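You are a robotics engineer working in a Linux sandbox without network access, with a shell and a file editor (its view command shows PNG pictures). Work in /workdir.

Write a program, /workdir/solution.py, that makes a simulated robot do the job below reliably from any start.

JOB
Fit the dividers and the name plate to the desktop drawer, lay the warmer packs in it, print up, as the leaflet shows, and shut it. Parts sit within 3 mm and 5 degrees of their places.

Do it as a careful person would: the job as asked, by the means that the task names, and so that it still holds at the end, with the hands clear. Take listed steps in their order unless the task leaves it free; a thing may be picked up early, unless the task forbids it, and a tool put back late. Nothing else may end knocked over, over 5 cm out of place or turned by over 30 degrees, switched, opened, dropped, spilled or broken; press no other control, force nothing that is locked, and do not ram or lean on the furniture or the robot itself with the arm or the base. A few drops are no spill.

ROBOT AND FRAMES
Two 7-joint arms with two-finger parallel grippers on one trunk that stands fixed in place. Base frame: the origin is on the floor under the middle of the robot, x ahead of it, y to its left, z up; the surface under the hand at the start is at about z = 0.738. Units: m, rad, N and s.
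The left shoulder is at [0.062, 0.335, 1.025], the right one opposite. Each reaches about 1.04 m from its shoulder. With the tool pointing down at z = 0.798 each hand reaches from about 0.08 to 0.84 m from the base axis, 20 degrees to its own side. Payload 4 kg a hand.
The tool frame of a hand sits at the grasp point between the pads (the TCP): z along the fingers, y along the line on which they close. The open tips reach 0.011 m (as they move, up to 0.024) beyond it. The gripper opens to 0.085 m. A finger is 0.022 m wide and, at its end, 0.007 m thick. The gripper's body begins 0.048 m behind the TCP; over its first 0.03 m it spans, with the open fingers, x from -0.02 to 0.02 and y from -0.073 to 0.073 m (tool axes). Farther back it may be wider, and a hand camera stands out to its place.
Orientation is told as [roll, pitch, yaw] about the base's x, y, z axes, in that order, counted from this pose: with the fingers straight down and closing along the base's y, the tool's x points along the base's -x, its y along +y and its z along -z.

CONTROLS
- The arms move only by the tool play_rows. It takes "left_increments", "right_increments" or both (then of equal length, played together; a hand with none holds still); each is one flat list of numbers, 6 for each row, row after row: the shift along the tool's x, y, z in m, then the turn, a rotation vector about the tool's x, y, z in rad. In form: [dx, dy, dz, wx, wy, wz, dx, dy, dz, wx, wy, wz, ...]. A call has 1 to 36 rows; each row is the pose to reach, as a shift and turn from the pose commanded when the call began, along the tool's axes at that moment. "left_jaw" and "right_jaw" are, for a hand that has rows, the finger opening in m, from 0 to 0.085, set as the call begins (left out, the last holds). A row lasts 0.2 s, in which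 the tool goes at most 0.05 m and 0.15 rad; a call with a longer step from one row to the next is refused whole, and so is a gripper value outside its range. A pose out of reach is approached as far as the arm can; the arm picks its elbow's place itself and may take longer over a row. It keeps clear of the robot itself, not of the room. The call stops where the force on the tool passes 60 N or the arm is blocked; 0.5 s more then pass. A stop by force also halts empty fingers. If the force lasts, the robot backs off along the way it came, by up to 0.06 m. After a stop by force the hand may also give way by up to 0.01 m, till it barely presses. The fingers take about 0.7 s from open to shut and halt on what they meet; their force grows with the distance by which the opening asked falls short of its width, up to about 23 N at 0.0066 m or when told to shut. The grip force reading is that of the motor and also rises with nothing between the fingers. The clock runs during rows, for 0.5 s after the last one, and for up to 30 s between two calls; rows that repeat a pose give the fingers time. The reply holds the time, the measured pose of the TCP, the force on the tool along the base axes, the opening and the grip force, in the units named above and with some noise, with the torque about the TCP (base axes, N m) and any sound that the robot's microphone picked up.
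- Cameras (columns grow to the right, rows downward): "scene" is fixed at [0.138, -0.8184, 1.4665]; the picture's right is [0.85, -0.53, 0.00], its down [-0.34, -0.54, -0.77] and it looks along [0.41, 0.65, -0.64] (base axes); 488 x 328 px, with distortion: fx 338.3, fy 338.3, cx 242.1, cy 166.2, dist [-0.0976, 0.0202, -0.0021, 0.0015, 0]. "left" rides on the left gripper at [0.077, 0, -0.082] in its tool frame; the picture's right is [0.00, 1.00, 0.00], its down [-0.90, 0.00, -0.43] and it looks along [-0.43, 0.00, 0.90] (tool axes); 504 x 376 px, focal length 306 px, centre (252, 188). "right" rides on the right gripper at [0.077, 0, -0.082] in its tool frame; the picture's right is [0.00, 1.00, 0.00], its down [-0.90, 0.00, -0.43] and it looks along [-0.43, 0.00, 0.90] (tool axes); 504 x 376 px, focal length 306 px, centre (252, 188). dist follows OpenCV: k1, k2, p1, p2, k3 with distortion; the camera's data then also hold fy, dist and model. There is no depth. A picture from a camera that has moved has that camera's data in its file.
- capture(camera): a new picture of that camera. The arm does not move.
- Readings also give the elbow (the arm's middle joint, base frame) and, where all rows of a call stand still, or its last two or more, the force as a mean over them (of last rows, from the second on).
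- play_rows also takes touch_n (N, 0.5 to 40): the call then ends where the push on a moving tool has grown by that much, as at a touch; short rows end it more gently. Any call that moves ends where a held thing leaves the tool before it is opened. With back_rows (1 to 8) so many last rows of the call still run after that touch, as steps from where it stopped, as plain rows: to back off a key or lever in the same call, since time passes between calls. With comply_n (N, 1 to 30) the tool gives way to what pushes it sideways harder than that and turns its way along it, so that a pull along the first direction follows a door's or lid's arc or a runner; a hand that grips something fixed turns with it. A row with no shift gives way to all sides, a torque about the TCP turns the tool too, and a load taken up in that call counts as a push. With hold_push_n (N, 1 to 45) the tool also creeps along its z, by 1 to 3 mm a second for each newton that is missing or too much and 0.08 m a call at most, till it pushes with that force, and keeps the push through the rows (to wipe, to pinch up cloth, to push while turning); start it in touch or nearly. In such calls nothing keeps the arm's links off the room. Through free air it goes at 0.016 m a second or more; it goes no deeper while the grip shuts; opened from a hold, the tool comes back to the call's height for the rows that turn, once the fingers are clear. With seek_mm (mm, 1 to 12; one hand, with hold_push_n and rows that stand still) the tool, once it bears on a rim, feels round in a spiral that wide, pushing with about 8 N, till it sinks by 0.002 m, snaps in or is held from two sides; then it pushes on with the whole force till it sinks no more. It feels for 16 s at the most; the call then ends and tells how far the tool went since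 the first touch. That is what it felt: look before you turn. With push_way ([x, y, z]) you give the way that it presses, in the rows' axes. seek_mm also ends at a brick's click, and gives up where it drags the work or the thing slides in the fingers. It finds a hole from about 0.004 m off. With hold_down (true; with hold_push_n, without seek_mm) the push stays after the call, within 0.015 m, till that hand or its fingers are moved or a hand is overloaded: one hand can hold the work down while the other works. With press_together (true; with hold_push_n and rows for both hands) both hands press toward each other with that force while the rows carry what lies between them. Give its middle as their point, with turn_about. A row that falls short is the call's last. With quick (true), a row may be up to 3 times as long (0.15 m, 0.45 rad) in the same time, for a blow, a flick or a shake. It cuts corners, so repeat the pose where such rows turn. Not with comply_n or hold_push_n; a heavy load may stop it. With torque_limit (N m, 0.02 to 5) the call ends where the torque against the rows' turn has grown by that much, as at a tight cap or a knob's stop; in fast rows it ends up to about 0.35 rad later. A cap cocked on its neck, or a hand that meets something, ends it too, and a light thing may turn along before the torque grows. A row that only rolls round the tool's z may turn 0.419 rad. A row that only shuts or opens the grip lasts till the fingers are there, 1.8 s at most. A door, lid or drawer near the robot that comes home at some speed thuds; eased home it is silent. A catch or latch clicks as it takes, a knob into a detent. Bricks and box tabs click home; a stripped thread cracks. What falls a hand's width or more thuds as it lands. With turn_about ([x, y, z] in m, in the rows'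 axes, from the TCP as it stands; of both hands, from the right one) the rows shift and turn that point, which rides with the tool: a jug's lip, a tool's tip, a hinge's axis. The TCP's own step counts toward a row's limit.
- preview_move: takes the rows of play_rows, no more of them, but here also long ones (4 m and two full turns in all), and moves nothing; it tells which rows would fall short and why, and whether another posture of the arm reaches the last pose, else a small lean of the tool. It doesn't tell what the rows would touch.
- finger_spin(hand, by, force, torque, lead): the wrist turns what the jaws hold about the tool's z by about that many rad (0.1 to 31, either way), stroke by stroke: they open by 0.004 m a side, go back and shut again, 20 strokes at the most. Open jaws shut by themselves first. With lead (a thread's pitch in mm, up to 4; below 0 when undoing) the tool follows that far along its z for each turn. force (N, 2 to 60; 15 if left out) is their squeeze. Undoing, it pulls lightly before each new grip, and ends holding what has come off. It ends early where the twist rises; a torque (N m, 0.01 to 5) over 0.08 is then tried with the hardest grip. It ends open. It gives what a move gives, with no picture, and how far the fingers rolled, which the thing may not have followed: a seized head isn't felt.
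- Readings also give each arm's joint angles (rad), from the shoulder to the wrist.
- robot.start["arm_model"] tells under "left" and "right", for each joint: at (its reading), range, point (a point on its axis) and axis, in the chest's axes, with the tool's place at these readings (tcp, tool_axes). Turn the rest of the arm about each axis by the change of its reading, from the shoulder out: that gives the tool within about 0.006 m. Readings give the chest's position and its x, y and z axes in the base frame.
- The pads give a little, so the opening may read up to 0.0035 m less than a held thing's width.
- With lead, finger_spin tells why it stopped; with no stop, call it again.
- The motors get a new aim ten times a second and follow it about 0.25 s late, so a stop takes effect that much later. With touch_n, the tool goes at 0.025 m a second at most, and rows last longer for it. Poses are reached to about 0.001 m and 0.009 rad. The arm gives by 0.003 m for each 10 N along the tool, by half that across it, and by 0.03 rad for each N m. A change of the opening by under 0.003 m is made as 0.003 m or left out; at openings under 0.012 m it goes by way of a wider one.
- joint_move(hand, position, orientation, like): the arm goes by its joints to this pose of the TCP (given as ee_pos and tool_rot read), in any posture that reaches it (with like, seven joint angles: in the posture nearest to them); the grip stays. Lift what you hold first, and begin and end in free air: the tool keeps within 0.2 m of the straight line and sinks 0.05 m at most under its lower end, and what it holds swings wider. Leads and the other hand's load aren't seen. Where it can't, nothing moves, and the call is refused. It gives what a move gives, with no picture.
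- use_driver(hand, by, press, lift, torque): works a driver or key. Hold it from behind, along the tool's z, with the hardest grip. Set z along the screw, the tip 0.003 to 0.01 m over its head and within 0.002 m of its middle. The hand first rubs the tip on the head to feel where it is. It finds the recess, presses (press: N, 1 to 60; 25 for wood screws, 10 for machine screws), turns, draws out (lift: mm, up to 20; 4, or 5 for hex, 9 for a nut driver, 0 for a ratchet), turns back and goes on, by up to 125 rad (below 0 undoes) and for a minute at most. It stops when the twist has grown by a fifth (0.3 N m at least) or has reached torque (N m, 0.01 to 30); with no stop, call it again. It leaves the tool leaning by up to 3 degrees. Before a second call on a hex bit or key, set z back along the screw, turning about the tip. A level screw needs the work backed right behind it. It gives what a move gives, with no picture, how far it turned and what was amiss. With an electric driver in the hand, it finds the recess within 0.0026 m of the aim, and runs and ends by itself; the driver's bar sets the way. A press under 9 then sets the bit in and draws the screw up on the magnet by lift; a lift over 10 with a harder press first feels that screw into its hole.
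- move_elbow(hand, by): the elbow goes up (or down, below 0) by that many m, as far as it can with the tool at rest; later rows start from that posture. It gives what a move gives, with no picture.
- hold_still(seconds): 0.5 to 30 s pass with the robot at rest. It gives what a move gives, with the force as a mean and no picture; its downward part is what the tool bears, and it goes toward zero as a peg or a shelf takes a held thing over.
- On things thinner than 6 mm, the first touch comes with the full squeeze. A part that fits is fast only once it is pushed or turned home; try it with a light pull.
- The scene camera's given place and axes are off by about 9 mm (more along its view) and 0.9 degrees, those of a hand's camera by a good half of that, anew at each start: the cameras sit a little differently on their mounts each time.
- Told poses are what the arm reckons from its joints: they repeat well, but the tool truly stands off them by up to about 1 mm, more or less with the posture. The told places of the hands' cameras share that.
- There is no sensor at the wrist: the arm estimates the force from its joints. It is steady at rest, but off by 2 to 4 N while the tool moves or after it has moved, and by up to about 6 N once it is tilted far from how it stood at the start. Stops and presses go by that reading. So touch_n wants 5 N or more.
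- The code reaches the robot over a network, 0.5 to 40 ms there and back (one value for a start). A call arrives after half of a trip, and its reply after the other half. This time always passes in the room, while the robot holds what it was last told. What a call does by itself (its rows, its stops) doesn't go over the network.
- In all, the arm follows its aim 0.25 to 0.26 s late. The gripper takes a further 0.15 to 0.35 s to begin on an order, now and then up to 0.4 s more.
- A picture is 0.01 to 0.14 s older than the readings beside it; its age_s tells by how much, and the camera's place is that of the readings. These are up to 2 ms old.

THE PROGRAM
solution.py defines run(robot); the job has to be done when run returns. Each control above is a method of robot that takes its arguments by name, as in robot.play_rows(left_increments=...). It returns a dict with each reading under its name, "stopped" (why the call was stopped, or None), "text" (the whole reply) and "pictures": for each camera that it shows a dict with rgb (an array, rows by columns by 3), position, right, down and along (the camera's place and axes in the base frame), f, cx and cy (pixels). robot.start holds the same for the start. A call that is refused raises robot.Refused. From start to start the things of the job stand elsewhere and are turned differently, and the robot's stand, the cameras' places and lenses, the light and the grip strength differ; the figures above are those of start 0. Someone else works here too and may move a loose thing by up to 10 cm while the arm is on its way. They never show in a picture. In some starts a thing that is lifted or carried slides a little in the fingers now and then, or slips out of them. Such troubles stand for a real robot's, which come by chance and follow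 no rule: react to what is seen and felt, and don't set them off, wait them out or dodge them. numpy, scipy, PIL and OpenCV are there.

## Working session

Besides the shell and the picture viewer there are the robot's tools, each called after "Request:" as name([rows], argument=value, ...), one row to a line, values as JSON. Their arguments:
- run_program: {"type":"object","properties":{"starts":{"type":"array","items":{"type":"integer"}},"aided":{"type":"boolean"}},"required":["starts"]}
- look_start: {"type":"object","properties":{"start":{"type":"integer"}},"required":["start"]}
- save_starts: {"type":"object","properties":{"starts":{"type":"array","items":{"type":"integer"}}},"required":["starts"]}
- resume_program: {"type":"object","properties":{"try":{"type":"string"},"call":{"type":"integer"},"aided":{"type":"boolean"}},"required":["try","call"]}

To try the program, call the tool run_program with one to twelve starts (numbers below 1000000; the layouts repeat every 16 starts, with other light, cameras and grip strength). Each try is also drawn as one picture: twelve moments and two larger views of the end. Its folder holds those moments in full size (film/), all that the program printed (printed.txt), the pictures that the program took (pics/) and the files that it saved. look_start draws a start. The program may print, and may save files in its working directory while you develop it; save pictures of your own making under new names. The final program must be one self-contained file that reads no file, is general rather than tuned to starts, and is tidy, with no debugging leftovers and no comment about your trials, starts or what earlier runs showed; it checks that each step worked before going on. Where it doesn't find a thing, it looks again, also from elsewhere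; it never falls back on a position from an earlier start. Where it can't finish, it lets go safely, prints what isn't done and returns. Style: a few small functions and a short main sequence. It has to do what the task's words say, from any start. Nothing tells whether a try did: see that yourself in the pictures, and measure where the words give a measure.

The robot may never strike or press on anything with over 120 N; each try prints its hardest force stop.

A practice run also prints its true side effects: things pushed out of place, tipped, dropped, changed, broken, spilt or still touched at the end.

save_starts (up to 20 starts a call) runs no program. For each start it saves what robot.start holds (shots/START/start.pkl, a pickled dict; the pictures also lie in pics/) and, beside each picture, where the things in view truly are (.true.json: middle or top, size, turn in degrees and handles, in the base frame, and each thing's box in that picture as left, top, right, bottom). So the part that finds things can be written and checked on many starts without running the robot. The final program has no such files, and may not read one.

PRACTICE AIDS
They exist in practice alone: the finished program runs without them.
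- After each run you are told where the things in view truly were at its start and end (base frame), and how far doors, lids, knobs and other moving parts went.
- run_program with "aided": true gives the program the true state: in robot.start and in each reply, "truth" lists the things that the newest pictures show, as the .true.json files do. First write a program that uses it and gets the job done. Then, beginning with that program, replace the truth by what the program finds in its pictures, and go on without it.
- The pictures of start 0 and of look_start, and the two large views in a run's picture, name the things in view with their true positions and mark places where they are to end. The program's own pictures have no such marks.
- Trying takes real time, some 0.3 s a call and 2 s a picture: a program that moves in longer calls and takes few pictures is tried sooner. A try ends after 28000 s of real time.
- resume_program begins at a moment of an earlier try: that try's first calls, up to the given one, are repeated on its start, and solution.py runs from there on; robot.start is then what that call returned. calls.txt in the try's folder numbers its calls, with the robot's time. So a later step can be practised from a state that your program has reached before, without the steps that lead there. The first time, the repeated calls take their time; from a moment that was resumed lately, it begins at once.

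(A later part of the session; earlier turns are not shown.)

```bash
cd /workdir && cat src/a_geometry.py src/b_vision.py
```

```text
"""Fits the dividers and the name plate to the desktop drawer, fills it with the warmer packs and shuts it.

The order is the leaflet's: long divider, short dividers, foot packs (back row), hand packs (front row),
name plate, shut. Things are measured by fitting models of their edges to the hand cameras' pictures.
Poses are 4 x 4 matrices in the base frame; lengths are in m, angles in rad.
"""
import collections
import contextlib
import functools
import itertools

import cv2
import numpy as np
from scipy.optimize import least_squares
from scipy.spatial.transform import Rotation

PI = np.pi


class Trouble(Exception):
    """A step could not be done."""


class OutOfReach(Trouble):
    """A hand stopped short of its aim without having met anything."""


class NoRoom(Trouble):
    """The fingers cannot get at a thing."""


# ---------------------------------------------------------------- poses

def shift(x=0.0, y=0.0, z=0.0):
    pose = np.eye(4)
    pose[:3, 3] = x, y, z
    return pose


def turn(x=0.0, y=0.0, z=0.0):
    pose = np.eye(4)
    pose[:3, :3] = Rotation.from_rotvec([x, y, z]).as_matrix()
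    return pose


def from_six(six):
    """The pose, or poses, of a shift and a rotation vector."""
    six = np.asarray(six, float)
    pose = np.zeros(six.shape[:-1] + (4, 4))
    pose[..., :3, :3], pose[..., :3, 3], pose[..., 3, 3] = Rotation.from_rotvec(six[..., 3:]).as_matrix(), six[..., :3], 1
    return pose


def to_six(pose):
    return np.r_[pose[:3, 3], Rotation.from_matrix(pose[:3, :3]).as_rotvec()]


def between(a, b):
    """Pose b in the axes of pose a."""
    return np.linalg.solve(a, b)


def apply(pose, points):
    return np.asarray(points) @ pose[:3, :3].T + pose[:3, 3]


def heading(pose):
    return np.arctan2(pose[1, 0], pose[0, 0])


def wrap(angle):
    return (angle + PI) % (2 * PI) - PI


def level(pose):
    return shift(*pose[:3, 3]) @ turn(z=heading(pose))


def at_height(pose, z):
    return shift(z=z - pose[2, 3]) @ pose


def gap(a, b):
    return np.linalg.norm(a[:2, 3] - b[:2, 3])


def span(reach, step):
    return np.arange(-round(reach / step), round(reach / step) + 1) * step


# ---------------------------------------------------------------- shapes

def box(x0, x1, y0, y1, z0, z1):
    return np.sort([[x0, y0, z0], [x1, y1, z1]], axis=0)


def box_edges(groups, step):
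    """Points and directions along the real edges of a body made of boxes; each group is of one material."""
    boxes = np.array([b for group in groups for b in group])
    material = np.array([i + 1 for i, group in enumerate(groups) for _ in group])
    points, directions = [], []
    for (low, high), axis, corner in itertools.product(boxes, range(3), ((0, 0), (0, 1), (1, 0), (1, 1))):
        count = max(1, round((high[axis] - low[axis]) / step))
        across = [k for k in range(3) if k != axis]
        share = np.zeros((count, 3))
        share[:, axis], share[:, across] = (np.arange(count) + 0.5) / count, corner
        line = low + share * (high - low)
        around = []
        for side in ((1, 1), (1, -1), (-1, -1), (-1, 1)):
            probe = (line + 2e-5 * np.array(side) @ np.eye(3)[across])[:, None]
            around.append((((probe > boxes[:, 0]) & (probe < boxes[:, 1])).all(2) * material).max(1))
        a, b, c, d = around
        real = ~((a == b) & (c == d) | (a == d) & (b == c)) & (np.min(around, 0) == 0)
        points += list(line[real])
        directions += [np.eye(3)[axis]] * real.sum()
    return np.array(points), np.array(directions)


def line_edges(lines, count):
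    """Points and directions along lines that are given by their corners."""
    starts, sides = np.vstack([line[:-1] for line in lines]), np.vstack([np.diff(line, axis=0) for line in lines])
    points = starts + np.linspace(0.1, 0.9, count)[:, None, None] * sides
    return points.reshape(-1, 3), np.tile(sides / np.linalg.norm(sides, axis=1, keepdims=True), (count, 1))


class Shape:
    """Solid boxes, which hide what is behind them, and points on the edges that show in a picture."""

    def __init__(self, *groups, step=0.003, edges=None):
        self.boxes = np.array([b for group in groups for b in group])
        self.half = self.boxes[:, 1].max(0)
        self.step = step
        self.points, self.directions = box_edges(groups, step) if edges is None else edges


class Thing:
    def __init__(self, name, shape, pose):
        self.name, self.shape, self.pose = name, shape, pose


def placed(things):
    """The boxes of things that stand square to their frame."""
    return [np.sort(apply(thing.pose, b), 0) for thing in things for b in thing.shape.boxes]


def inside(points, things):
    """Whether any of the points lies within one of the things."""
    for thing in things:
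        own, boxes = apply(np.linalg.inv(thing.pose), points)[:, None], thing.shape.boxes
        boxes = boxes[((own.max(0) > boxes[:, 0]) & (own.min(0) < boxes[:, 1])).all(1)]
        if ((own > boxes[:, 0]) & (own < boxes[:, 1])).all(2).any():
            return True
    return False


NO_EDGES = (np.zeros((0, 3)), np.zeros((0, 3)))

# The drawer's frame: origin in the middle of its floor, x toward its back, z up.
INNER_X, INNER_Y, WALL, WALL_TOP = 0.0953, 0.1803, 0.0068, 0.034
FRONT_X, FRONT_TOP, GUIDE_TOP = -0.114, 0.0535, 0.031
GUIDES_Y = (-0.09, 0.0, 0.09)
HOLDER_Y, HOLDER_FLOOR, HOLDER_TOP = -0.120, 0.009, 0.030
HANDLE_X, HANDLE_Z, HANDLE_BAR = -0.134, 0.018, 0.008
TABLE_Z, TRAVEL, CASE_X, CASE_TOP = -0.017, 0.200, 0.098, 0.055


def drawer_shape(*parts):
    x, y = INNER_X, INNER_Y
    body, guides = [box(-x, x, -y, y, -0.005, 0)], []
    holder = [box(-0.1205, FRONT_X, HOLDER_Y - 0.034, HOLDER_Y + 0.034, 0.004, HOLDER_FLOOR)]
    for s in (1, -1):
        body += [box(-x - WALL, x + WALL, s * y, s * (y + WALL), -0.005, WALL_TOP),
                 box(s * x, s * (x + WALL), -y, y, -0.005, WALL_TOP)]
        for near, far in ((0.0024, 0.0059), (-0.0024, -0.0059)):
            guides += [box(near, far, s * y, s * (y - 0.0045), 0, GUIDE_TOP)]
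            guides += [box(s * x, s * (x - 0.0045), g + near, g + far, 0, GUIDE_TOP) for g in GUIDES_Y]
        holder += [box(-0.1205, -0.1187, HOLDER_Y + s * 0.034, HOLDER_Y + s * 0.0265, 0.004, HOLDER_TOP),
                   box(-0.1187, FRONT_X, HOLDER_Y + s * 0.034, HOLDER_Y + s * 0.031, 0.004, HOLDER_TOP)]
    return Shape(body, [box(FRONT_X, -x - WALL, -0.1975, 0.1975, -0.013, FRONT_TOP)], guides + placed(parts), holder)


def divider_boxes(length, slots, side):
    """A divider about its middle, with flared slots of half its height in its upper (1) or lower (-1) side."""
    boxes = [box(-length / 2, length / 2, -0.002, 0.002, 0, -side * 0.016)]
    for gap, low, high in ((0.0024, 0, 0.0135), (0.004, 0.0135, 0.016)):
        cuts = [-length / 2] + [s + d for s in slots for d in (-gap, gap)] + [length / 2]
        boxes += [box(a, b, -0.002, 0.002, side * low, side * high) for a, b in zip(cuts[::2], cuts[1::2])]
    return boxes


def pack_shape():
    """A pack about its middle, x toward the top of its print. It is measured by the printed diamond."""
    corners = np.array([(1, 0, 0), (0, 1, 0), (-1, 0, 0), (0, -1, 0), (1, 0, 0)]) * (0.0191, 0.0232, 0) + DIAMOND
    return Shape([box(-0.043, 0.043, -0.028, 0.028, -0.01, 0.01)], step=0.0015, edges=line_edges([corners], 17))


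def pads_shape():
    """The edges of the wide open fingers that the hand's own camera sees well, in the tool's frame."""
    flank = [(0.011, 0.0497, -0.002), (0.011, 0.0497, -0.0262), (0.011, 0.0444, -0.0262), (0.011, 0.0444, 0.01)]
    rubber = [(0.008, 0.043, 0.0115), (-0.011, 0.043, 0.0115), (-0.011, 0.043, -0.0262)]
    return Shape([box(-0.011, 0.011, s * 0.043, s * 0.0497, -0.0262, 0.0115) for s in (1, -1)], step=0.0005,
                 edges=line_edges([np.multiply(line, (1, s, 1)) for line in (flank, rubber) for s in (1, -1)], 36))


def tray_boxes():
    """A tray about the middle of its foot."""
    x, y, rim = 0.1925, 0.09, 0.005
    return [box(-x, x, -y, y, 0, TRAY_FLOOR)] + [b for s in (1, -1) for b in (
        box(-x, x, s * y, s * (y - rim), 0, 0.01), box(s * x, s * (x - rim), -y, y, 0, 0.01))]


TRAY_FLOOR = 0.006
DIAMOND = np.array([0.0023, 0, 0.01])
DRAWER = drawer_shape()
CASE = Shape([box(0, 0.215, -0.2, 0.2, CASE_TOP - 0.0095, CASE_TOP)]
             + [box(0, 0.215, s * 0.2, s * 0.1905, TABLE_Z, CASE_TOP) for s in (1, -1)])
LONG = Shape(divider_boxes(0.359, GUIDES_Y, 1), step=0.002)
SHORT = Shape(divider_boxes(0.189, [0.0], -1), step=0.002)
PLATE = Shape([box(-0.03, 0.03, -0.0015, 0.0015, -0.018, 0.018)], step=0.001)
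PACK = pack_shape()
PADS = pads_shape()
TABLE = Shape([box(-1, 1, -1, 1, TABLE_Z - 0.3, TABLE_Z - 0.001), box(FRONT_X, CASE_X, -0.187, 0.187, TABLE_Z, -0.001),
               box(CASE_X, 0.313, -0.2, 0.2, TABLE_Z, CASE_TOP - 0.001)], edges=NO_EDGES)        # with the hollows of the unit filled
FLOORS = (TABLE_Z, TABLE_Z + TRAY_FLOOR, 0, 0.02, 0.032, WALL_TOP, CASE_TOP)                    # where a part can lie flat

# The stands of the divider tray, in the tray's frame.
STANDS = [Thing("long divider", LONG, shift(0, -0.06, 0.022))] + [
    Thing("short divider", SHORT, shift(-0.08, y, 0.022)) for y in (-0.025, 0.01, 0.045)] + [
    Thing("name plate", PLATE, shift(0.07, 0.03, 0.024) @ turn(z=PI / 2))]
FULL_TRAY = Shape(tray_boxes(), placed(STANDS))
BLOCKS = {LONG: (0.125, 0.139), SHORT: (0.0545, 0.0685), PLATE: (0, 0.02)}
TRAY = Shape(tray_boxes() + [np.sort(apply(stand.pose, box(*BLOCKS[stand.shape], 0.0025, 0.0075, -0.018, -0.005) * (x, y, 1)), 0)
                             for stand in STANDS for x in (1, -1) for y in (1, -1)])

# Where things go, in the drawer's frame.
DIVIDER_SEATS = [Thing("long divider", LONG, shift(0, 0, 0.016) @ turn(z=PI / 2))] + [
    Thing("short divider", SHORT, shift(0, y, 0.016)) for y in GUIDES_Y[::-1]]
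PACK_SEATS = [Thing(name, PACK, shift(x, y, 0.01)) for name, x in (("foot warmer pack", 0.0485), ("hand warmer pack", -0.0485))
              for y in (0.1355, 0.045, -0.045, -0.1355)]
PLATE_SEAT = Thing("name plate", PLATE, shift(-0.1163, HOLDER_Y, HOLDER_FLOOR + 0.018) @ turn(z=PI / 2))
DIVIDED_DRAWER = drawer_shape(*DIVIDER_SEATS)


def tip_reach(opening):
    """How far the fingertips reach beyond the TCP."""
    return np.sqrt(0.0571 ** 2 - (opening / 2 - 0.0053) ** 2) - 0.0327


@functools.cache
def hand_points(opening):
    """Points on the fingers, the gripper's body and its camera, in the tool's frame."""
    inner, tip = opening / 2, tip_reach(opening)
    profile = np.array([(0, 7), (4, 8), (8, 11), (13, 13), (22, 13), (30, 14), (37, 21), (43, 26), (54, 32)]) / 1000
    fingers = [(x * (0.011 + back / 4), side * (inner + share * thick), tip - back) for back, thick in profile
               for x in span(1, 1 / 3) for side in (1, -1) for share in (0, 0.3, 0.65, 1)]
    body = [(x, y, z) for x, z, half in ((-0.02, -0.048, 0.073), (0.02, -0.048, 0.073), (-0.04, -0.08, 0.04), (0.095, -0.07, 0.045))
            for y in np.linspace(-half, half, 7)]
    return np.array(fingers + body)


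def hand_shape(opening):
    inner, tip = opening / 2, tip_reach(opening)
    fingers = [b for s in (1, -1) for b in (
        box(-0.014, 0.014, s * (inner - 0.002), s * (inner + 0.016), tip - 0.04, tip + 0.003),
        box(-0.022, 0.022, s * (inner - 0.002), s * 0.075, -0.07, tip - 0.034))]
    return Shape(fingers + [box(-0.04, 0.04, -0.06, 0.06, -0.3, -0.05)], edges=NO_EDGES)


# ---------------------------------------------------------------- seeing

LEGIBLE = 0.55                                  # how well the name shows at least on a plate that is in its place
BINS = 12                                       # directions that edges are sorted into
ON_TABLE = (0.01, 0.01, 0.005, 0, 0, 0.05)      # how far a fit may shift and turn a thing, by its own axes
ANY_WAY = (0.01, 0.01, 0.01, 0.02, 0.02, 0.05)
LYING = (0.01, 0.01, 0.03, 0.02, 0.02, 0.05)
TUMBLED = (0.01, 0.01, 0.01, 0.1, 0.1, 0.1)
SLIDING = (0.005, 0.005, 0.0003, 0, 0, 0.02)
ALONG_X = (0.005, 0, 0, 0, 0, 0)
IN_STAND = (0, 0.004, 0.0005, 0.05, 0, 0.04)
FLAT = (0.01, 0.0002, 0.01, 0.002, 0.1, 0.001)
IN_SEAT = (0.0005, 0.0005, 0.002, 0.02, 0.01, 0.002)
IN_HAND = (0.005, 0.0005, 0.005, 0.01, 0.05, 0.005)
FIXED = (0,) * 6


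def find_edges(light):
    """For each direction, how surely (0 to 1) an edge runs that way through each pixel."""
    smooth = cv2.GaussianBlur(light, (0, 0), 0.7)
    gx, gy = (cv2.Sobel(smooth, cv2.CV_32F, *order) / 8 for order in ((1, 0), (0, 1)))
    xx, yy, xy = (cv2.GaussianBlur(p.sum(2), (0, 0), 0.7) for p in (gx * gx, gy * gy, gx * gy))
    strength = np.hypot(xx - yy, 2 * xy) ** 0.75
    across = np.arctan2(2 * xy, xx - yy) / 2
    return np.array([strength / (strength + 0.03 ** 1.5) * np.sin(across - k * PI / BINS) ** 16 for k in range(BINS)])


class View:
    """A picture of a hand's camera. The arm holds the corrections to the camera's told place."""

    def __init__(self, picture, arm, hands):
        self.arm, self.hands = arm, hands
        self.told = shift(*picture["position"])
        self.told[:3, :3] = Rotation.from_matrix(
            np.array([picture["right"], picture["down"], picture["along"]]).T).as_matrix()
        self.focal, self.centre = picture["f"], np.array([picture["cx"], picture["cy"]]) - 0.5
        rgb = np.asarray(picture["rgb"], np.float32)
        self.rgb = cv2.GaussianBlur(rgb * np.float32(140 / np.percentile(rgb, 80)), (0, 0), 0.6)
        self.size = np.array(rgb.shape[1::-1])

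    @property
    def pose(self):
        return self.arm.base @ self.told @ self.arm.mount

    def pixels(self, seen):
        """Pixels of points that are given in the camera's axes."""
        return seen[..., :2] / np.maximum(seen[..., 2:], 1e-3) * self.focal + self.centre

    def project(self, points):
        return self.pixels(apply(np.linalg.inv(self.pose), points))

    def on_plane(self, pixels, z):
        """Where the rays through these pixels meet the level plane at height z."""
        rays = np.c_[(np.atleast_2d(pixels) - self.centre) / self.focal, np.ones(len(np.atleast_2d(pixels)))]
        rays, eye = rays @ self.pose[:3, :3].T, self.pose[:3, 3]
        return eye + rays * (z - eye[2]) / np.minimum(rays[:, 2:], -1e-3)

    def frames(self, pixels, margin=6):
        return ((pixels > margin) & (pixels < self.size - 1 - margin)).all(-1)

    def shows(self, points, things):
        """Which points lie in the picture and behind none of the things."""
        shown = self.frames(self.project(points))
        for thing in things:
            back = np.linalg.inv(thing.pose)
            start = apply(back, points[shown])[:, None]
            ray = apply(back, self.pose[:3, 3]) - start + 1e-12
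            a = (thing.shape.boxes[:, 0] + 1e-5 - start) / ray
            b = (thing.shape.boxes[:, 1] - 1e-5 - start) / ray
            enter, leave = np.minimum(a, b).max(2), np.maximum(a, b).min(2)
            shown[shown] = ~((leave > np.maximum(enter, 0)) & (enter < 1)).any(1)
        return shown

    def sample(self, pixels):
        grid = pixels.reshape(len(pixels), -1, 2).astype(np.float32)
        colours = cv2.remap(self.rgb, grid, None, cv2.INTER_CUBIC, borderMode=cv2.BORDER_REPLICATE)
        return colours.reshape(pixels.shape[:-1] + (3,))

    def edges(self):
        return find_edges(np.log(self.rgb + 30))

    def keep_changes(self, earlier, z):
        """Wipes out the edges that an earlier view from the same place had too."""
        pixels = np.stack(np.meshgrid(*map(np.arange, self.size)), -1)
        old = np.log(abs(earlier.sample(earlier.project(self.on_plane(pixels.reshape(-1, 2), z)).reshape(pixels.shape))) + 30)
        new = np.log(self.rgb + 30)
        fresh = np.minimum(self.edges, find_edges(new - old))
        new, old = (cv2.GaussianBlur(light, (0, 0), 1) for light in (new - np.median(new - old, (0, 1)), old))
        change = np.maximum(new - cv2.dilate(old, None), cv2.erode(old, None) - new).max(2)
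        self.edges = fresh * np.clip(cv2.dilate(cv2.blur(change, (3, 3)), np.ones((7, 7))) / 0.06 - 0.5, 0, 1)

    def edge_maps(self, slack):
        """The edges, widened by slack pixels. The border stands for all that is out of the picture."""
        disc = cv2.getStructuringElement(cv2.MORPH_ELLIPSE, (2 * slack + 1,) * 2)
        maps = np.array([cv2.GaussianBlur(cv2.dilate(edges, disc), (0, 0), 0.3 + slack / 2) for edges in self.edges])
        maps[:, [0, -1]] = maps[:, :, [0, -1]] = 0.2
        return maps


def outline(view, thing, others):
    """The thing's edge points that show in the view: their numbers, pixels and directions there."""
    points = apply(thing.pose, thing.shape.points)
    index = np.flatnonzero(view.shows(points, [] if thing.shape is PADS else [thing, *others, *view.hands.values()]))
    pixels = view.project(points[index])
    run = view.project(points[index] + thing.shape.step * thing.shape.directions[index] @ thing.pose[:3, :3].T)
    return index, pixels, run - pixels


def match_edges(view, thing, others, reach):
    """Looks across the thing's edges for edges in the picture, within reach pixels.

    Gives the model's points, the pixels found, the normals there and weights (0 where none was found).
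    """
    index, pixels, run = outline(view, thing, others)
    length = np.linalg.norm(run, axis=1, keepdims=True) + 1e-9
    along = run / length
    normal = along[:, ::-1] * [1, -1]
    aside = abs(normal @ pixels.T - (normal * pixels).sum(1, keepdims=True))
    ahead = abs(along @ pixels.T - (along * pixels).sum(1, keepdims=True))
    alone = ~((aside > 0.7) & (aside < 2.2) & (ahead < 0.6 * length) & (abs(along @ along.T) > 0.9)).any(1)
    index, pixels, along, normal = index[alone], pixels[alone], along[alone], normal[alone]
    if not len(index):
        return np.zeros((0, 3)), pixels, normal, np.zeros(0)
    offsets = span(reach + 1.5, 0.5)
    grid = (pixels[:, None, None] + offsets[:, None, None] * normal[:, None, None]
            + span(2, 1)[:, None] * along[:, None, None])
    profile = view.sample(grid).mean(2)
    slope = np.linalg.norm(profile[:, 4:] - profile[:, :-4], axis=2)
    if thing.shape is PACK:                     # only the step into the dark diamond counts, in linear light
        light = 70 * (np.maximum(profile.max(2), 0) / 160) ** 2.5
        slope = light[:, :-4] - light[:, 4:]
    before, here, after, offsets = slope[:, :-2], slope[:, 1:-1], slope[:, 2:], offsets[3:-3]
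    merit = ((here >= before) & (here > after)) * np.minimum(here, 40) * np.exp(-0.5 * (offsets / reach) ** 2)
    best = np.arange(len(index)), merit.argmax(1)
    found = merit[best] > 5
    fine = 0.25 * (before - after)[best] / np.minimum((before - 2 * here + after)[best], -1e-6)
    offset = np.where(found, offsets[best[1]] + fine, 0)
    return thing.shape.points[index], pixels + offset[:, None] * normal, normal, found * np.minimum(here[best] / 20, 1)


def edge_equations(view, pose, points, found, normal):
    """The misfit in pixels, and how it changes with the thing's pose."""
    relative = between(view.pose, pose)
    seen = apply(relative, points)
    pull = view.focal / seen[:, 2:] * np.c_[normal, -(normal * seen[:, :2]).sum(1) / seen[:, 2]] @ relative[:3, :3]
    return ((view.pixels(seen) - found) * normal).sum(1), np.c_[pull, np.cross(points, pull)]


def fit(thing, views, freedom, others=(), reaches=(4, 2.5, 1.5)):
    """Moves the thing till its edges lie on the pictures'. Gives the share of its edges in view that were found."""
    moved = np.zeros(6)
    for reach in reaches:
        matches = [match_edges(view, thing, others, reach) for view in views]
        weight = np.concatenate([m[3] for m in matches])
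        if len(weight) < 12:
            return 0.0
        for tolerance in np.geomspace(reach, reach / 4, 5):
            parts = [edge_equations(view, thing.pose, *m[:3]) for view, m in zip(views, matches)]
            misfit, slopes = np.concatenate([p[0] for p in parts]), np.vstack([p[1] for p in parts]) * freedom
            weighted = slopes.T * (weight ** 2 / (1 + (misfit / tolerance) ** 2))
            step = -np.linalg.solve(weighted @ slopes + np.eye(6), weighted @ misfit + moved)
            moved += step
            thing.pose = thing.pose @ from_six(step * freedom)
    return float(np.mean((weight > 0) & (abs(misfit) < 1)))


def scan(thing, view, poses, slack, others=(), count=160):
    """For each of many poses, how well (0 to 1) the thing's edges would lie on edges of the picture."""
    maps = view.edge_maps(slack)
    index, pixels, run = outline(view, thing, others)
    if not len(index):
        return np.zeros(len(poses))
    cell, crowd = np.unique(pixels // 6 @ [1, 1000], return_inverse=True, return_counts=True)[1:]
    worth = np.cumsum(np.minimum(np.linalg.norm(run, axis=1), 12 / crowd[cell]))
    index = index[np.searchsorted(worth, (np.arange(count) + 0.5) / count * worth[-1])]
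    points = thing.shape.points[index]
    ends = np.c_[np.r_[points, points + 0.002 * thing.shape.directions[index]], np.ones(2 * count)].T
    scores = []
    for chunk in np.array_split(np.linalg.inv(view.pose) @ poses, 1 + len(poses) // 1000):
        x, y, z = (chunk[:, :3].reshape(-1, 4) @ ends).astype(np.float32).reshape(len(chunk), 3, -1).swapaxes(0, 1)
        zoom = float(view.focal) / np.maximum(z, 1e-3)
        (u, u_next), (v, v_next) = np.split(x * zoom, 2, 1), np.split(y * zoom, 2, 1)
        direction = np.rint(np.arctan2(v_next - v, u_next - u) * (BINS / PI)).astype(int) % BINS
        column, row = (np.clip(np.rint(w + float(middle)), 0, int(size) - 1).astype(int)
                       for w, middle, size in zip((u, v), view.centre, view.size))
        scores.append(maps[direction, row, column].mean(1))
    return np.concatenate(scores)


def search(thing, views, extent, freedom, others=()):
    """Seeks the thing within extent (shifts and turns, by its own axes), from coarse to fine, then fits it.

    Gives the share of its edges that were found.
    """
    extent, random = np.array(extent, float), np.random.default_rng(0)
    pixel = min(np.linalg.norm(between(view.pose, thing.pose)[:3, 3]) / view.focal for view in views)
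    half = thing.shape.half
    unit = pixel / np.r_[1, 1, 1, np.sqrt(half @ half - half ** 2)] * (extent > 0)
    slack = 2
    while np.prod(1 + 2 * np.round(extent / (2 * slack * unit + 1e-9))) > 150000:
        slack += 1
    axes = [span(reach, 2 * slack * step + 1e-9) for reach, step in zip(extent, unit)]
    trials = np.stack(np.meshgrid(*axes), -1).reshape(-1, 6)
    while True:
        poses = thing.pose @ from_six(trials)
        scores = sum(scan(thing, view, poses, slack, others, 120 if len(poses) > 9000 else 300) for view in views)
        order = np.argsort(0.01 * len(views) * ((trials / (extent + 1e-9)) ** 4).sum(1) - scores)
        if slack == 0:
            break
        kept = trials[order[:30 * slack]]
        trials = np.r_[kept, np.resize(kept, (4000, 6)) + random.normal(0, 0.7 * slack, (4000, 6)) * unit]
        slack = slack * 2 // 3
    thing.pose = poses[order[0]]
    return fit(thing, views, freedom, others, (7, 4, 2, 1.5) if thing.shape is PACK else (2.5, 1.5, 1.5))


def align_ends(part, views, reach, others=()):
    """Shifts a part along its length, of which only its ends and slots tell, till these lie on edges."""
    offsets, merit = span(reach, 0.00025), 0
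    for view in views:
        index, pixels, run = outline(view, part, others)
        across = part.shape.directions[index, 0] == 0
        if across.any():
            length = np.linalg.norm(run[across], axis=1) + 1e-9
            normal = run[across, ::-1] * [1, -1] / length[:, None]
            spots = view.project(apply(part.pose, part.shape.points[index[across]] + offsets[:, None, None] * [1, 0, 0]))
            step = np.linalg.norm(view.sample(spots + 0.7 * normal) - view.sample(spots - 0.7 * normal), axis=2)
            merit = merit + step ** 2 / (step ** 2 + 12 ** 2) @ length
    part.pose = part.pose @ shift(offsets[np.argmax((merit + 1) * (1 - 0.3 * (offsets / reach) ** 2))])


def calibrate(arm, drawer, views, others):
    """Finds the drawer's pose and how the camera sits on its mount, from views of the drawer past the open fingers.

    Gives the share of the edges that agree with the result.
    """
    extent, tool = (0.025, 0.025, 0.02, 0, 0, 0.04), views[0].hands[arm.side].pose
    pads = Thing("pads", PADS, tool)
    search(pads, views[:1], extent, ANY_WAY)
    arm.mount = arm.mount @ between(views[0].pose, tool) @ between(pads.pose, views[0].pose)
    search(drawer, views, extent, ON_TABLE, others)
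    sightings = [(view, drawer, 1) for view in views] + [(view, Thing("pads", PADS, view.hands[arm.side].pose), 2) for view in views]
    start, guess = drawer.pose, np.r_[to_six(arm.mount), np.zeros(4)]

    def misfit(guess):
        arm.mount, drawer.pose = from_six(guess[:6]), start @ shift(*guess[6:9]) @ turn(z=guess[9])
        return np.concatenate([((view.project(apply(thing.pose, points)) - found) * normal).sum(1) * weight * trust
                               for (view, thing, trust), (points, found, normal, weight) in zip(sightings, matches)])

    for reach in (4, 3, 2, 1.5):
        matches = [match_edges(view, thing, others, reach) for view, thing, _ in sightings]
        guess = least_squares(misfit, guess, loss="soft_l1", x_scale=0.01).x
    left_over = misfit(guess)
    return np.mean((left_over != 0) & (abs(left_over) < 2))


def print_at(view, pose, xs, ys):
    """The colours on a grid over a pack's top."""
    grid = np.stack(np.meshgrid(xs, ys, [PACK.half[2]], indexing="ij"), -1)[:, :, 0]
    return view.sample(view.project(apply(pose, grid)))


def read_print(pack, view):
    """Tells the pack's kind by its colour, and its ends apart by the dark and light bands printed near them."""
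    def bands(pose):
        light = np.log(print_at(view, pose, (-0.0305, -0.0278, 0.0278, 0.0305), span(0.02, 0.001)).sum(2).mean(1) + 30)
        return light @ [1, -1, -1, 1]

    pack.pose = max((pack.pose, pack.pose @ shift(2 * DIAMOND[0]) @ turn(z=PI)), key=bands)
    red, green, _ = np.median(print_at(view, pack.pose, (-0.016, -0.012, 0.016, 0.02), (-0.02, -0.016, 0.016, 0.02)), (0, 1))
    pack.name = "foot warmer pack" if red > green else "hand warmer pack"


def diamonds(view, z):
    """How much each pixel looks like the middle of a pack's purple diamond that lies at about height z."""
    size = 0.01 * view.focal / (view.pose[2, 3] - z)
    tint = np.float32(np.log(view.rgb + 25) @ [1, -2, 1])
    return cv2.GaussianBlur(tint, (0, 0), size) - cv2.GaussianBlur(tint, (0, 0), 2 * size)


def find_packs(view, z):
    """The packs in the view whose tops are at about height z."""
    purple, packs = diamonds(view, z), []
    for row, column in np.argwhere((purple == cv2.dilate(purple, np.ones((41, 41)))) & (purple > 0.06)):
        pack = Thing("pack", PACK, shift(*view.on_plane((column, row), z)[0]) @ shift(*-DIAMOND))
        if view.frames(np.array([column, row]), 16) and (
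                search(pack, [view], (0.008, 0.008, 0, 0, 0, PI / 2), LYING) > 0.6 or purple[row, column] > 0.1):
            read_print(pack, view)
            packs.append(pack)
    return packs


@functools.cache
def lettering():
    """The name on the plate, at four pixels to the millimetre."""
    sheet = np.zeros((48, 184), np.float32)
    for letter, left, right in zip("WARMERS", (4, 30, 55, 80, 111, 135, 161), (36, 55, 80, 111, 133, 160, 179)):
        glyph = cv2.putText(np.zeros((120, 140), np.uint8), letter, (10, 100), cv2.FONT_HERSHEY_TRIPLEX, 4, 255, 7)
        x, y, w, h = cv2.boundingRect(glyph)
        sheet[12:36, left:right] -= cv2.resize(glyph[y:y + h, x:x + w], (right - left, 24), interpolation=cv2.INTER_AREA)
    return cv2.GaussianBlur(sheet, (0, 0), 2)


def read_name(view, pose):
    """How well (up to 1) the name shows, upright and within 2 mm of where it would be on a plate in this pose."""
    side = np.sign(between(pose, view.pose)[1, 3])
    z, x = np.meshgrid(-span(0.008, 0.00025), -side * span(0.025, 0.00025), indexing="ij")
    face = view.sample(view.project(apply(pose, np.stack([x, np.full_like(x, side * PLATE.half[1]), z], -1))))
    return float(cv2.matchTemplate(face[:, :, 1].copy(), lettering(), cv2.TM_CCOEFF_NORMED).max())


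def likeness(part, pose, view, others):
    """How well the view shows the part in this pose, with its slots or its name the right way up."""
    edges = scan(Thing(part.name, part.shape, pose), view, pose[None], 0, others, 600)[0]
    return (edges + read_name(view, pose)) / 2 if part.shape is PLATE else edges
```

```bash
cd /workdir && cat src/c_arm.py src/d_job.py
```

```text
# ---------------------------------------------------------------- moving

DOWN = turn(y=PI)                               # the tool with its fingers down, at yaw 0
CAMERA_TILT = 0.4425
CAMERA = shift(0.077, 0, -0.082) @ turn(y=-CAMERA_TILT) @ turn(z=PI / 2)
WIDE = 0.085
WRIST, UPPER_ARM = 0.31, 0.42                   # from the TCP to the wrist, and from the shoulder to the elbow
ARM_LENGTH = 0.722                              # the most that is asked from the shoulder to the wrist
EASY_JOINTS = [0, 0.3, 0, 1.6, 0, 1.25, 0]      # elbow up, fingers down, nothing twisted


def yaw_and_lean(tool):
    """Splits a tool's orientation into a turn about the vertical (0 to 2 pi) and a lean."""
    axis = np.cross([0, 0, -1], tool[:3, 2])
    size = np.linalg.norm(axis)
    lean = axis / (size + 1e-12) * np.arctan2(size, -tool[2, 2])
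    return heading(turn(*-lean) @ tool @ DOWN) % (2 * PI), lean


def path(start, end, speed):
    """Rows from start to end that ease in and out. The yaw never passes 0, near which the wrist's range ends."""
    (yaw, lean), (last_yaw, last_lean) = yaw_and_lean(start), yaw_and_lean(end)
    way, spin = end[:3, 3] - start[:3, 3], last_yaw - yaw
    rows = max(np.linalg.norm(way) / (0.2 * speed), (abs(spin) + np.linalg.norm(last_lean - lean)) / 0.14)
    count = int(np.ceil(rows)) + (2 if rows > 0.3 else 0)
    steps = np.minimum(np.minimum(np.arange(count), np.arange(count)[::-1]) + 1, 3) if count else np.ones(1)
    return [shift(*(start[:3, 3] + s * way)) @ turn(*(lean + s * (last_lean - lean))) @ turn(z=yaw + s * spin) @ DOWN
            for s in np.cumsum(steps) / steps.sum()]


def viewpoint(point, distance, yaw, slant):
    """The tool pose whose camera looks down at the point, slanted toward yaw."""
    return shift(*point) @ turn(z=yaw) @ turn(y=-slant) @ DOWN @ turn(z=PI / 2) @ shift(z=-distance) @ np.linalg.inv(CAMERA)


class Arm:
    """One arm with its camera.

    It keeps the pose last commanded (aim), from which rows are counted, and small corrections to what it is told:
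    of the whole arm, so that both arms agree (base), and of the camera on the hand (mount).
    """

    def __init__(self, robot, side, readings):
        self.robot, self.side, self.readings = robot, side, readings
        self.sign = 1 if side == "left" else -1
        self.base, self.mount = np.eye(4), np.eye(4)
        self.aim = self.pose
        self.load = None
        self.shoulder = np.add(robot.start["chest position"], robot.start["arm_model"][side]["point"][1])
        self.rest = shift(0.45, 0.44 * self.sign, self.shoulder[2]) @ turn(z=PI) @ DOWN

    def read(self, name, side=None):
        return np.array(self.readings[f"{side or self.side}_{name}"], float)

    def pose_of(self, side):
        roll, pitch, yaw = self.read("tool_rot", side)
        return self.base @ shift(*self.read("ee_pos", side)) @ turn(z=yaw) @ turn(y=pitch) @ turn(x=roll) @ DOWN

    @property
    def pose(self):
        return self.pose_of(self.side)

    def hand_of(self, side):
        return Thing("hand", hand_shape(float(self.read("opening", side))), self.pose_of(side))

    @property
    def hand(self):
        return self.hand_of(self.side)

    def reaches(self, tool, spare=0.0):
        return 0.28 < np.linalg.norm(apply(tool, [0, 0, -WRIST]) - self.shoulder) < ARM_LENGTH - spare

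    def at_ease(self, tool):
        """Whether the arm gets there without its elbow passing over the shoulder, which would wind it up."""
        return self.reaches(tool, 0.01) and np.linalg.norm(apply(tool, [0, 0, -WRIST]) - self.shoulder - [0, 0, UPPER_ARM]) > 0.39

    def easy_yaw(self, point):
        """The tool's yaw over the point with the wrist in the middle of its range."""
        return PI + np.arctan2(point[1] - self.shoulder[1], point[0] - self.shoulder[0])

    def leant(self, tool, point, angle):
        """The tool pose, tipped about the point so that the wrist comes nearer to the shoulder."""
        axis = np.cross(np.subtract(point, self.shoulder), [0, 0, 1])
        return shift(*point) @ turn(*(angle * axis / np.linalg.norm(axis))) @ np.linalg.inv(shift(*point)) @ tool

    def play(self, poses, jaw=None, **options):
        """Plays the poses as rows. Tells whether all of them were played."""
        for first in range(0, len(poses), 36):
            chunk = poses[first:first + 36]
            order = {f"{self.side}_increments": [float(v) for p in chunk for v in to_six(between(self.aim, p))]}
            if jaw is not None:
                order[f"{self.side}_jaw"] = float(np.clip(jaw, 0, WIDE))
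            reply = self.robot.play_rows(**order, **options)
            self.readings.update(reply)
            if reply["stopped"] or "out of reach" in reply["text"]:
                self.aim = self.pose
                if "left the tool" in reply["text"]:
                    self.forget_load()
                    raise Trouble("it slipped out of the fingers")
                return False
            self.aim = chunk[-1]
        return True

    def slide(self, target, speed=0.05, **options):
        """A straight move that may touch something."""
        return self.play(path(self.aim, target, speed), **options)

    def move(self, target, speed=0.22, jaw=None):
        """A straight move through free air, checked against the measured pose."""
        for _ in range(4):
            self.play(path(self.aim, target, speed) + [target], jaw)
            miss = to_six(between(target, self.pose))
            if np.linalg.norm(miss[:3]) < 0.0015 and np.linalg.norm(miss[3:]) < 0.013:
                self.aim = self.aim @ from_six(0.3 * to_six(between(self.aim, self.pose)))
                return
            self.aim = self.pose
            if self.readings["stopped"]:
                raise Trouble(f"the {self.side} hand meets something")
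        raise OutOfReach(f"the {self.side} hand does not get to {np.round(target[:3, 3], 3)}")

    def approach(self, target):
        """A slow move between things, which is to touch none of them."""
        if not self.slide(target, 0.025, touch_n=8):
            raise Trouble(f"the {self.side} fingers meet something")

    def rise(self, z, **options):
        if self.aim[2, 3] < z - 0.002:
            self.move(at_height(self.aim, z), **options)

    def travel(self, target, clear, **options):
        """Goes to the target without coming lower on the way across than the height clear."""
        above = at_height(target, max(clear, target[2, 3]))
        self.rise(clear)
        try:
            self.move(above, **options)
        except OutOfReach:
            self.park(0.12)
            self.move(above, **options)
        if target[2, 3] < clear:
            self.move(target, **options)

    def grip(self, opening):
        """Sets the fingers, waits for them and gives their opening."""
        self.play([self.aim] * 3, opening)
        return float(self.read("opening"))

    def forget_load(self):
        """Notes where the held thing was when it left the fingers."""
        if self.load:
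            self.load.thing.pose, self.load = self.pose @ np.linalg.inv(self.load.hold), None

    def release(self, opening):
        self.forget_load()
        return self.grip(opening)

    def unwind(self):
        """Goes to rest by the joints, so that each of them ends near the middle of its range."""
        with contextlib.suppress(self.robot.Refused):
            self.readings.update(self.robot.joint_move(
                hand=self.side, position=self.rest[:3, 3].tolist(), orientation=[0, 0, PI], like=EASY_JOINTS))
            self.aim = self.pose

    def park(self, speed=0.22):
        if not np.allclose(self.aim, self.rest, atol=0.02):
            with contextlib.suppress(OutOfReach):
                self.rise(self.rest[2, 3] - 0.08, speed=speed)
                self.move(self.rest, speed)
            if abs(self.read("joint angles") - EASY_JOINTS).max() > 1.3 and self.aim[2, 3] > self.rest[2, 3] - 0.12:
                self.unwind()

    def look_at(self, point, distance, yaw, slant, clear):
        """A view of the point, from as near to the given viewpoint as the arm gets."""
        tools = [self.leant(viewpoint(point, distance, yaw, slant), point, lean) for lean in sorted(span(0.88, 0.04), key=abs)]
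        with contextlib.suppress(OutOfReach):
            self.travel(next(filter(self.at_ease, tools), tools[0]), clear, jaw=WIDE)
        return self.look()

    def look(self):
        picture = self.robot.capture(camera=self.side)["pictures"][self.side]
        return View(picture, self, {side: self.hand_of(side) for side in ("left", "right")})


# ---------------------------------------------------------------- the drawer

class Bench:
    """The two arms, and what is known of the things before them."""

    def __init__(self, robot):
        readings = dict(robot.start)
        self.left, self.right = Arm(robot, "left", readings), Arm(robot, "right", readings)
        self.drawer, self.case = Thing("drawer", DRAWER, None), Thing("case", CASE, None)
        self.tray = Thing("tray", TRAY, None)
        self.waiting, self.packs, self.fitted = STANDS, [], []
        self.loose = self.surveyed = None

    def height(self, z):
        """The height in the base frame of a level in the drawer's frame."""
        return self.drawer.pose[2, 3] + z

    @property
    def opening(self):
        return np.clip(between(self.drawer.pose, self.case.pose)[0, 3] - CASE_X + TRAVEL, 0, TRAVEL)

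    def align_case(self):
        self.case.pose = self.drawer.pose @ shift(between(self.drawer.pose, self.case.pose)[0, 3])

    def contents(self):
        """The case and all that has been put in the drawer, where they now are."""
        return [self.case] + [Thing(t.name, t.shape, self.drawer.pose @ t.pose) for t in self.fitted]

    def tick_off(self, seat):
        self.fitted.append(seat)
        self.loose = None

    def place_tray(self, pose):
        self.tray.pose = pose
        self.waiting = [Thing(t.name, t.shape, pose @ t.pose) for t in STANDS[len(STANDS) - len(self.waiting):]]

    def other(self, arm):
        return self.right if arm is self.left else self.left

    def known(self):
        return [self.drawer, self.tray] + self.contents() + self.waiting

    def obstacles(self):
        return self.known() + self.packs + [Thing("table", TABLE, self.drawer.pose)]

    def view_drawer(self, arm, point, distance, yaw=PI, slant=0.0):
        """A view of a point that is given in the drawer's frame."""
        return arm.look_at(apply(self.drawer.pose, point), distance, heading(self.drawer.pose) + yaw, slant, self.height(0.11))

    def look_round(self, arm, thing, distance):
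        """Views of a thing from above and from both its long sides."""
        point = np.minimum(thing.pose[:3, 3], [2, 2, self.height(WALL_TOP)])
        across = min(heading(thing.pose) % PI + np.array([-0.5, 0.5, 1.5]) * PI, key=lambda yaw: abs(yaw - arm.easy_yaw(point)))
        return [arm.look_at(point, distance, across, slant, self.height(0.11)) for slant in (-0.35, 0.03, 0.42)]


def find_drawer(bench):
    arm, drawer, case = bench.right, bench.drawer, bench.case
    for x, y in ((0.55, 0.03), (0.5, -0.1), (0.5, 0.2), (0.62, 0.0)):
        drawer.pose = shift(x, y, 0.756)
        view = arm.look_at(drawer.pose[:3, 3], 0.45, PI, 0, 0)
        case.pose = drawer.pose @ shift(CASE_X - 0.04)
        share = search(drawer, [view], (0.12, 0.2, 0.01, 0, 0, 0.5), ON_TABLE, [case])
        note("drawer", share, drawer.pose)
        if share > 0.55:
            case.pose = drawer.pose @ shift(CASE_X - 0.07)
            search(case, [view], (0.08, 0, 0, 0, 0, 0), ALONG_X)
            return view
    raise Trouble("the drawer is not to be seen")


def calibrate_on_drawer(bench, arm, views):
    """Looks at the drawer from several sides, which tells both its place and the camera's on the hand."""
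    near = 0.05 * arm.sign
    views = views + [bench.view_drawer(arm, (-0.015, y, 0.02), distance, yaw, slant) for y, distance, yaw, slant in (
        (0, 0.31, PI, -0.4), (0, 0.28, PI, 0.35), (near - 0.09, 0.25, 1.5 * PI, CAMERA_TILT), (near + 0.09, 0.25, 0.5 * PI, CAMERA_TILT))]
    share = calibrate(arm, bench.drawer, views, [bench.case])
    bench.align_case()
    search(bench.case, views, (0.02, 0, 0, 0, 0, 0), ALONG_X, [bench.drawer])
    note("calibrated", arm.side, share, arm.mount, bench.drawer.pose, bench.opening)
    if share < 0.75:
        raise Trouble(f"the {arm.side} camera's views of the drawer do not agree")
    return bench.drawer.pose


def measure_drawer(bench, views, others=()):
    """Brings the drawer's pose up to date: it slides at a light touch."""
    kept, slid = (Thing("drawer", bench.drawer.shape, bench.drawer.pose) for _ in range(2))
    others = bench.contents() + list(others)
    shares = fit(kept, views, SLIDING, others), search(slid, views, (0.015, 0.002, 0, 0, 0, 0), SLIDING, others) - 0.05
    note("measure drawer", views[0].arm.side, np.array(shares), between(bench.drawer.pose, kept.pose), between(bench.drawer.pose, slid.pose))
    if max(shares) > 0.5:
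        bench.drawer.pose = (kept, slid)[np.argmax(shares)].pose


def look_over(bench, arm, others=()):
    """Measures the drawer and its case from above."""
    view = bench.view_drawer(arm, (FRONT_X + bench.opening / 2, 0, 0.03), 0.3, slant=-0.1)
    measure_drawer(bench, [view], others)
    bench.align_case()
    fit(bench.case, [view], ALONG_X, [bench.drawer])
    note("opening", bench.opening)
    return view


def slide_drawer(bench, opening):
    """Takes the drawer by its handle and eases it to one of its stops, so that the catch cannot snatch it."""
    def handle(way, back=0.0):
        return (bench.drawer.pose @ shift(HANDLE_X + way, 0, HANDLE_Z) @ turn(y=-0.5) @ turn(z=arm.sign * PI / 2) @ DOWN
                @ shift(z=0.008 - back - tip_reach(HANDLE_BAR)))

    way = bench.opening - opening
    if abs(way) < 0.0018:
        return
    arm = bench.left if apply(bench.drawer.pose, (-0.3, 0, 0))[1] < 0 and not bench.left.load else bench.right
    bench.other(arm).park()
    arm.travel(handle(0, 0.03), bench.height(0.11), jaw=0.016)
    arm.approach(handle(0))
    if abs(arm.grip(0) - HANDLE_BAR) > 0.004:
        raise Trouble("the handle is not in the fingers")
    if abs(way) > 0.025:
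        arm.slide(handle(way - np.sign(way) * 0.025), 0.025, touch_n=40)
    for beyond in np.arange(-0.001, 0.014, 0.0015):
        arm.slide(handle(way + np.sign(way) * beyond), 0.008)
        moved, force = np.array([arm.pose[:3, 3] - handle(0)[:3, 3], arm.read("ft_force")]) @ bench.drawer.pose[:3, 0]
        note("slide", moved, way, force)
        if -np.sign(way) * force > (6 if abs(moved) > abs(way) - 0.0015 else 42) or abs(moved) > abs(way) + 0.004:
            break
    arm.slide(handle(moved), 0.008)
    arm.grip(0.016)
    arm.slide(handle(moved, 0.03), 0.03)
    bench.drawer.pose = bench.drawer.pose @ shift(moved)
    look_over(bench, arm)
    arm.park()
    if abs(bench.opening - opening) > 0.0018:
        raise Trouble("the drawer does not go all the way")
```

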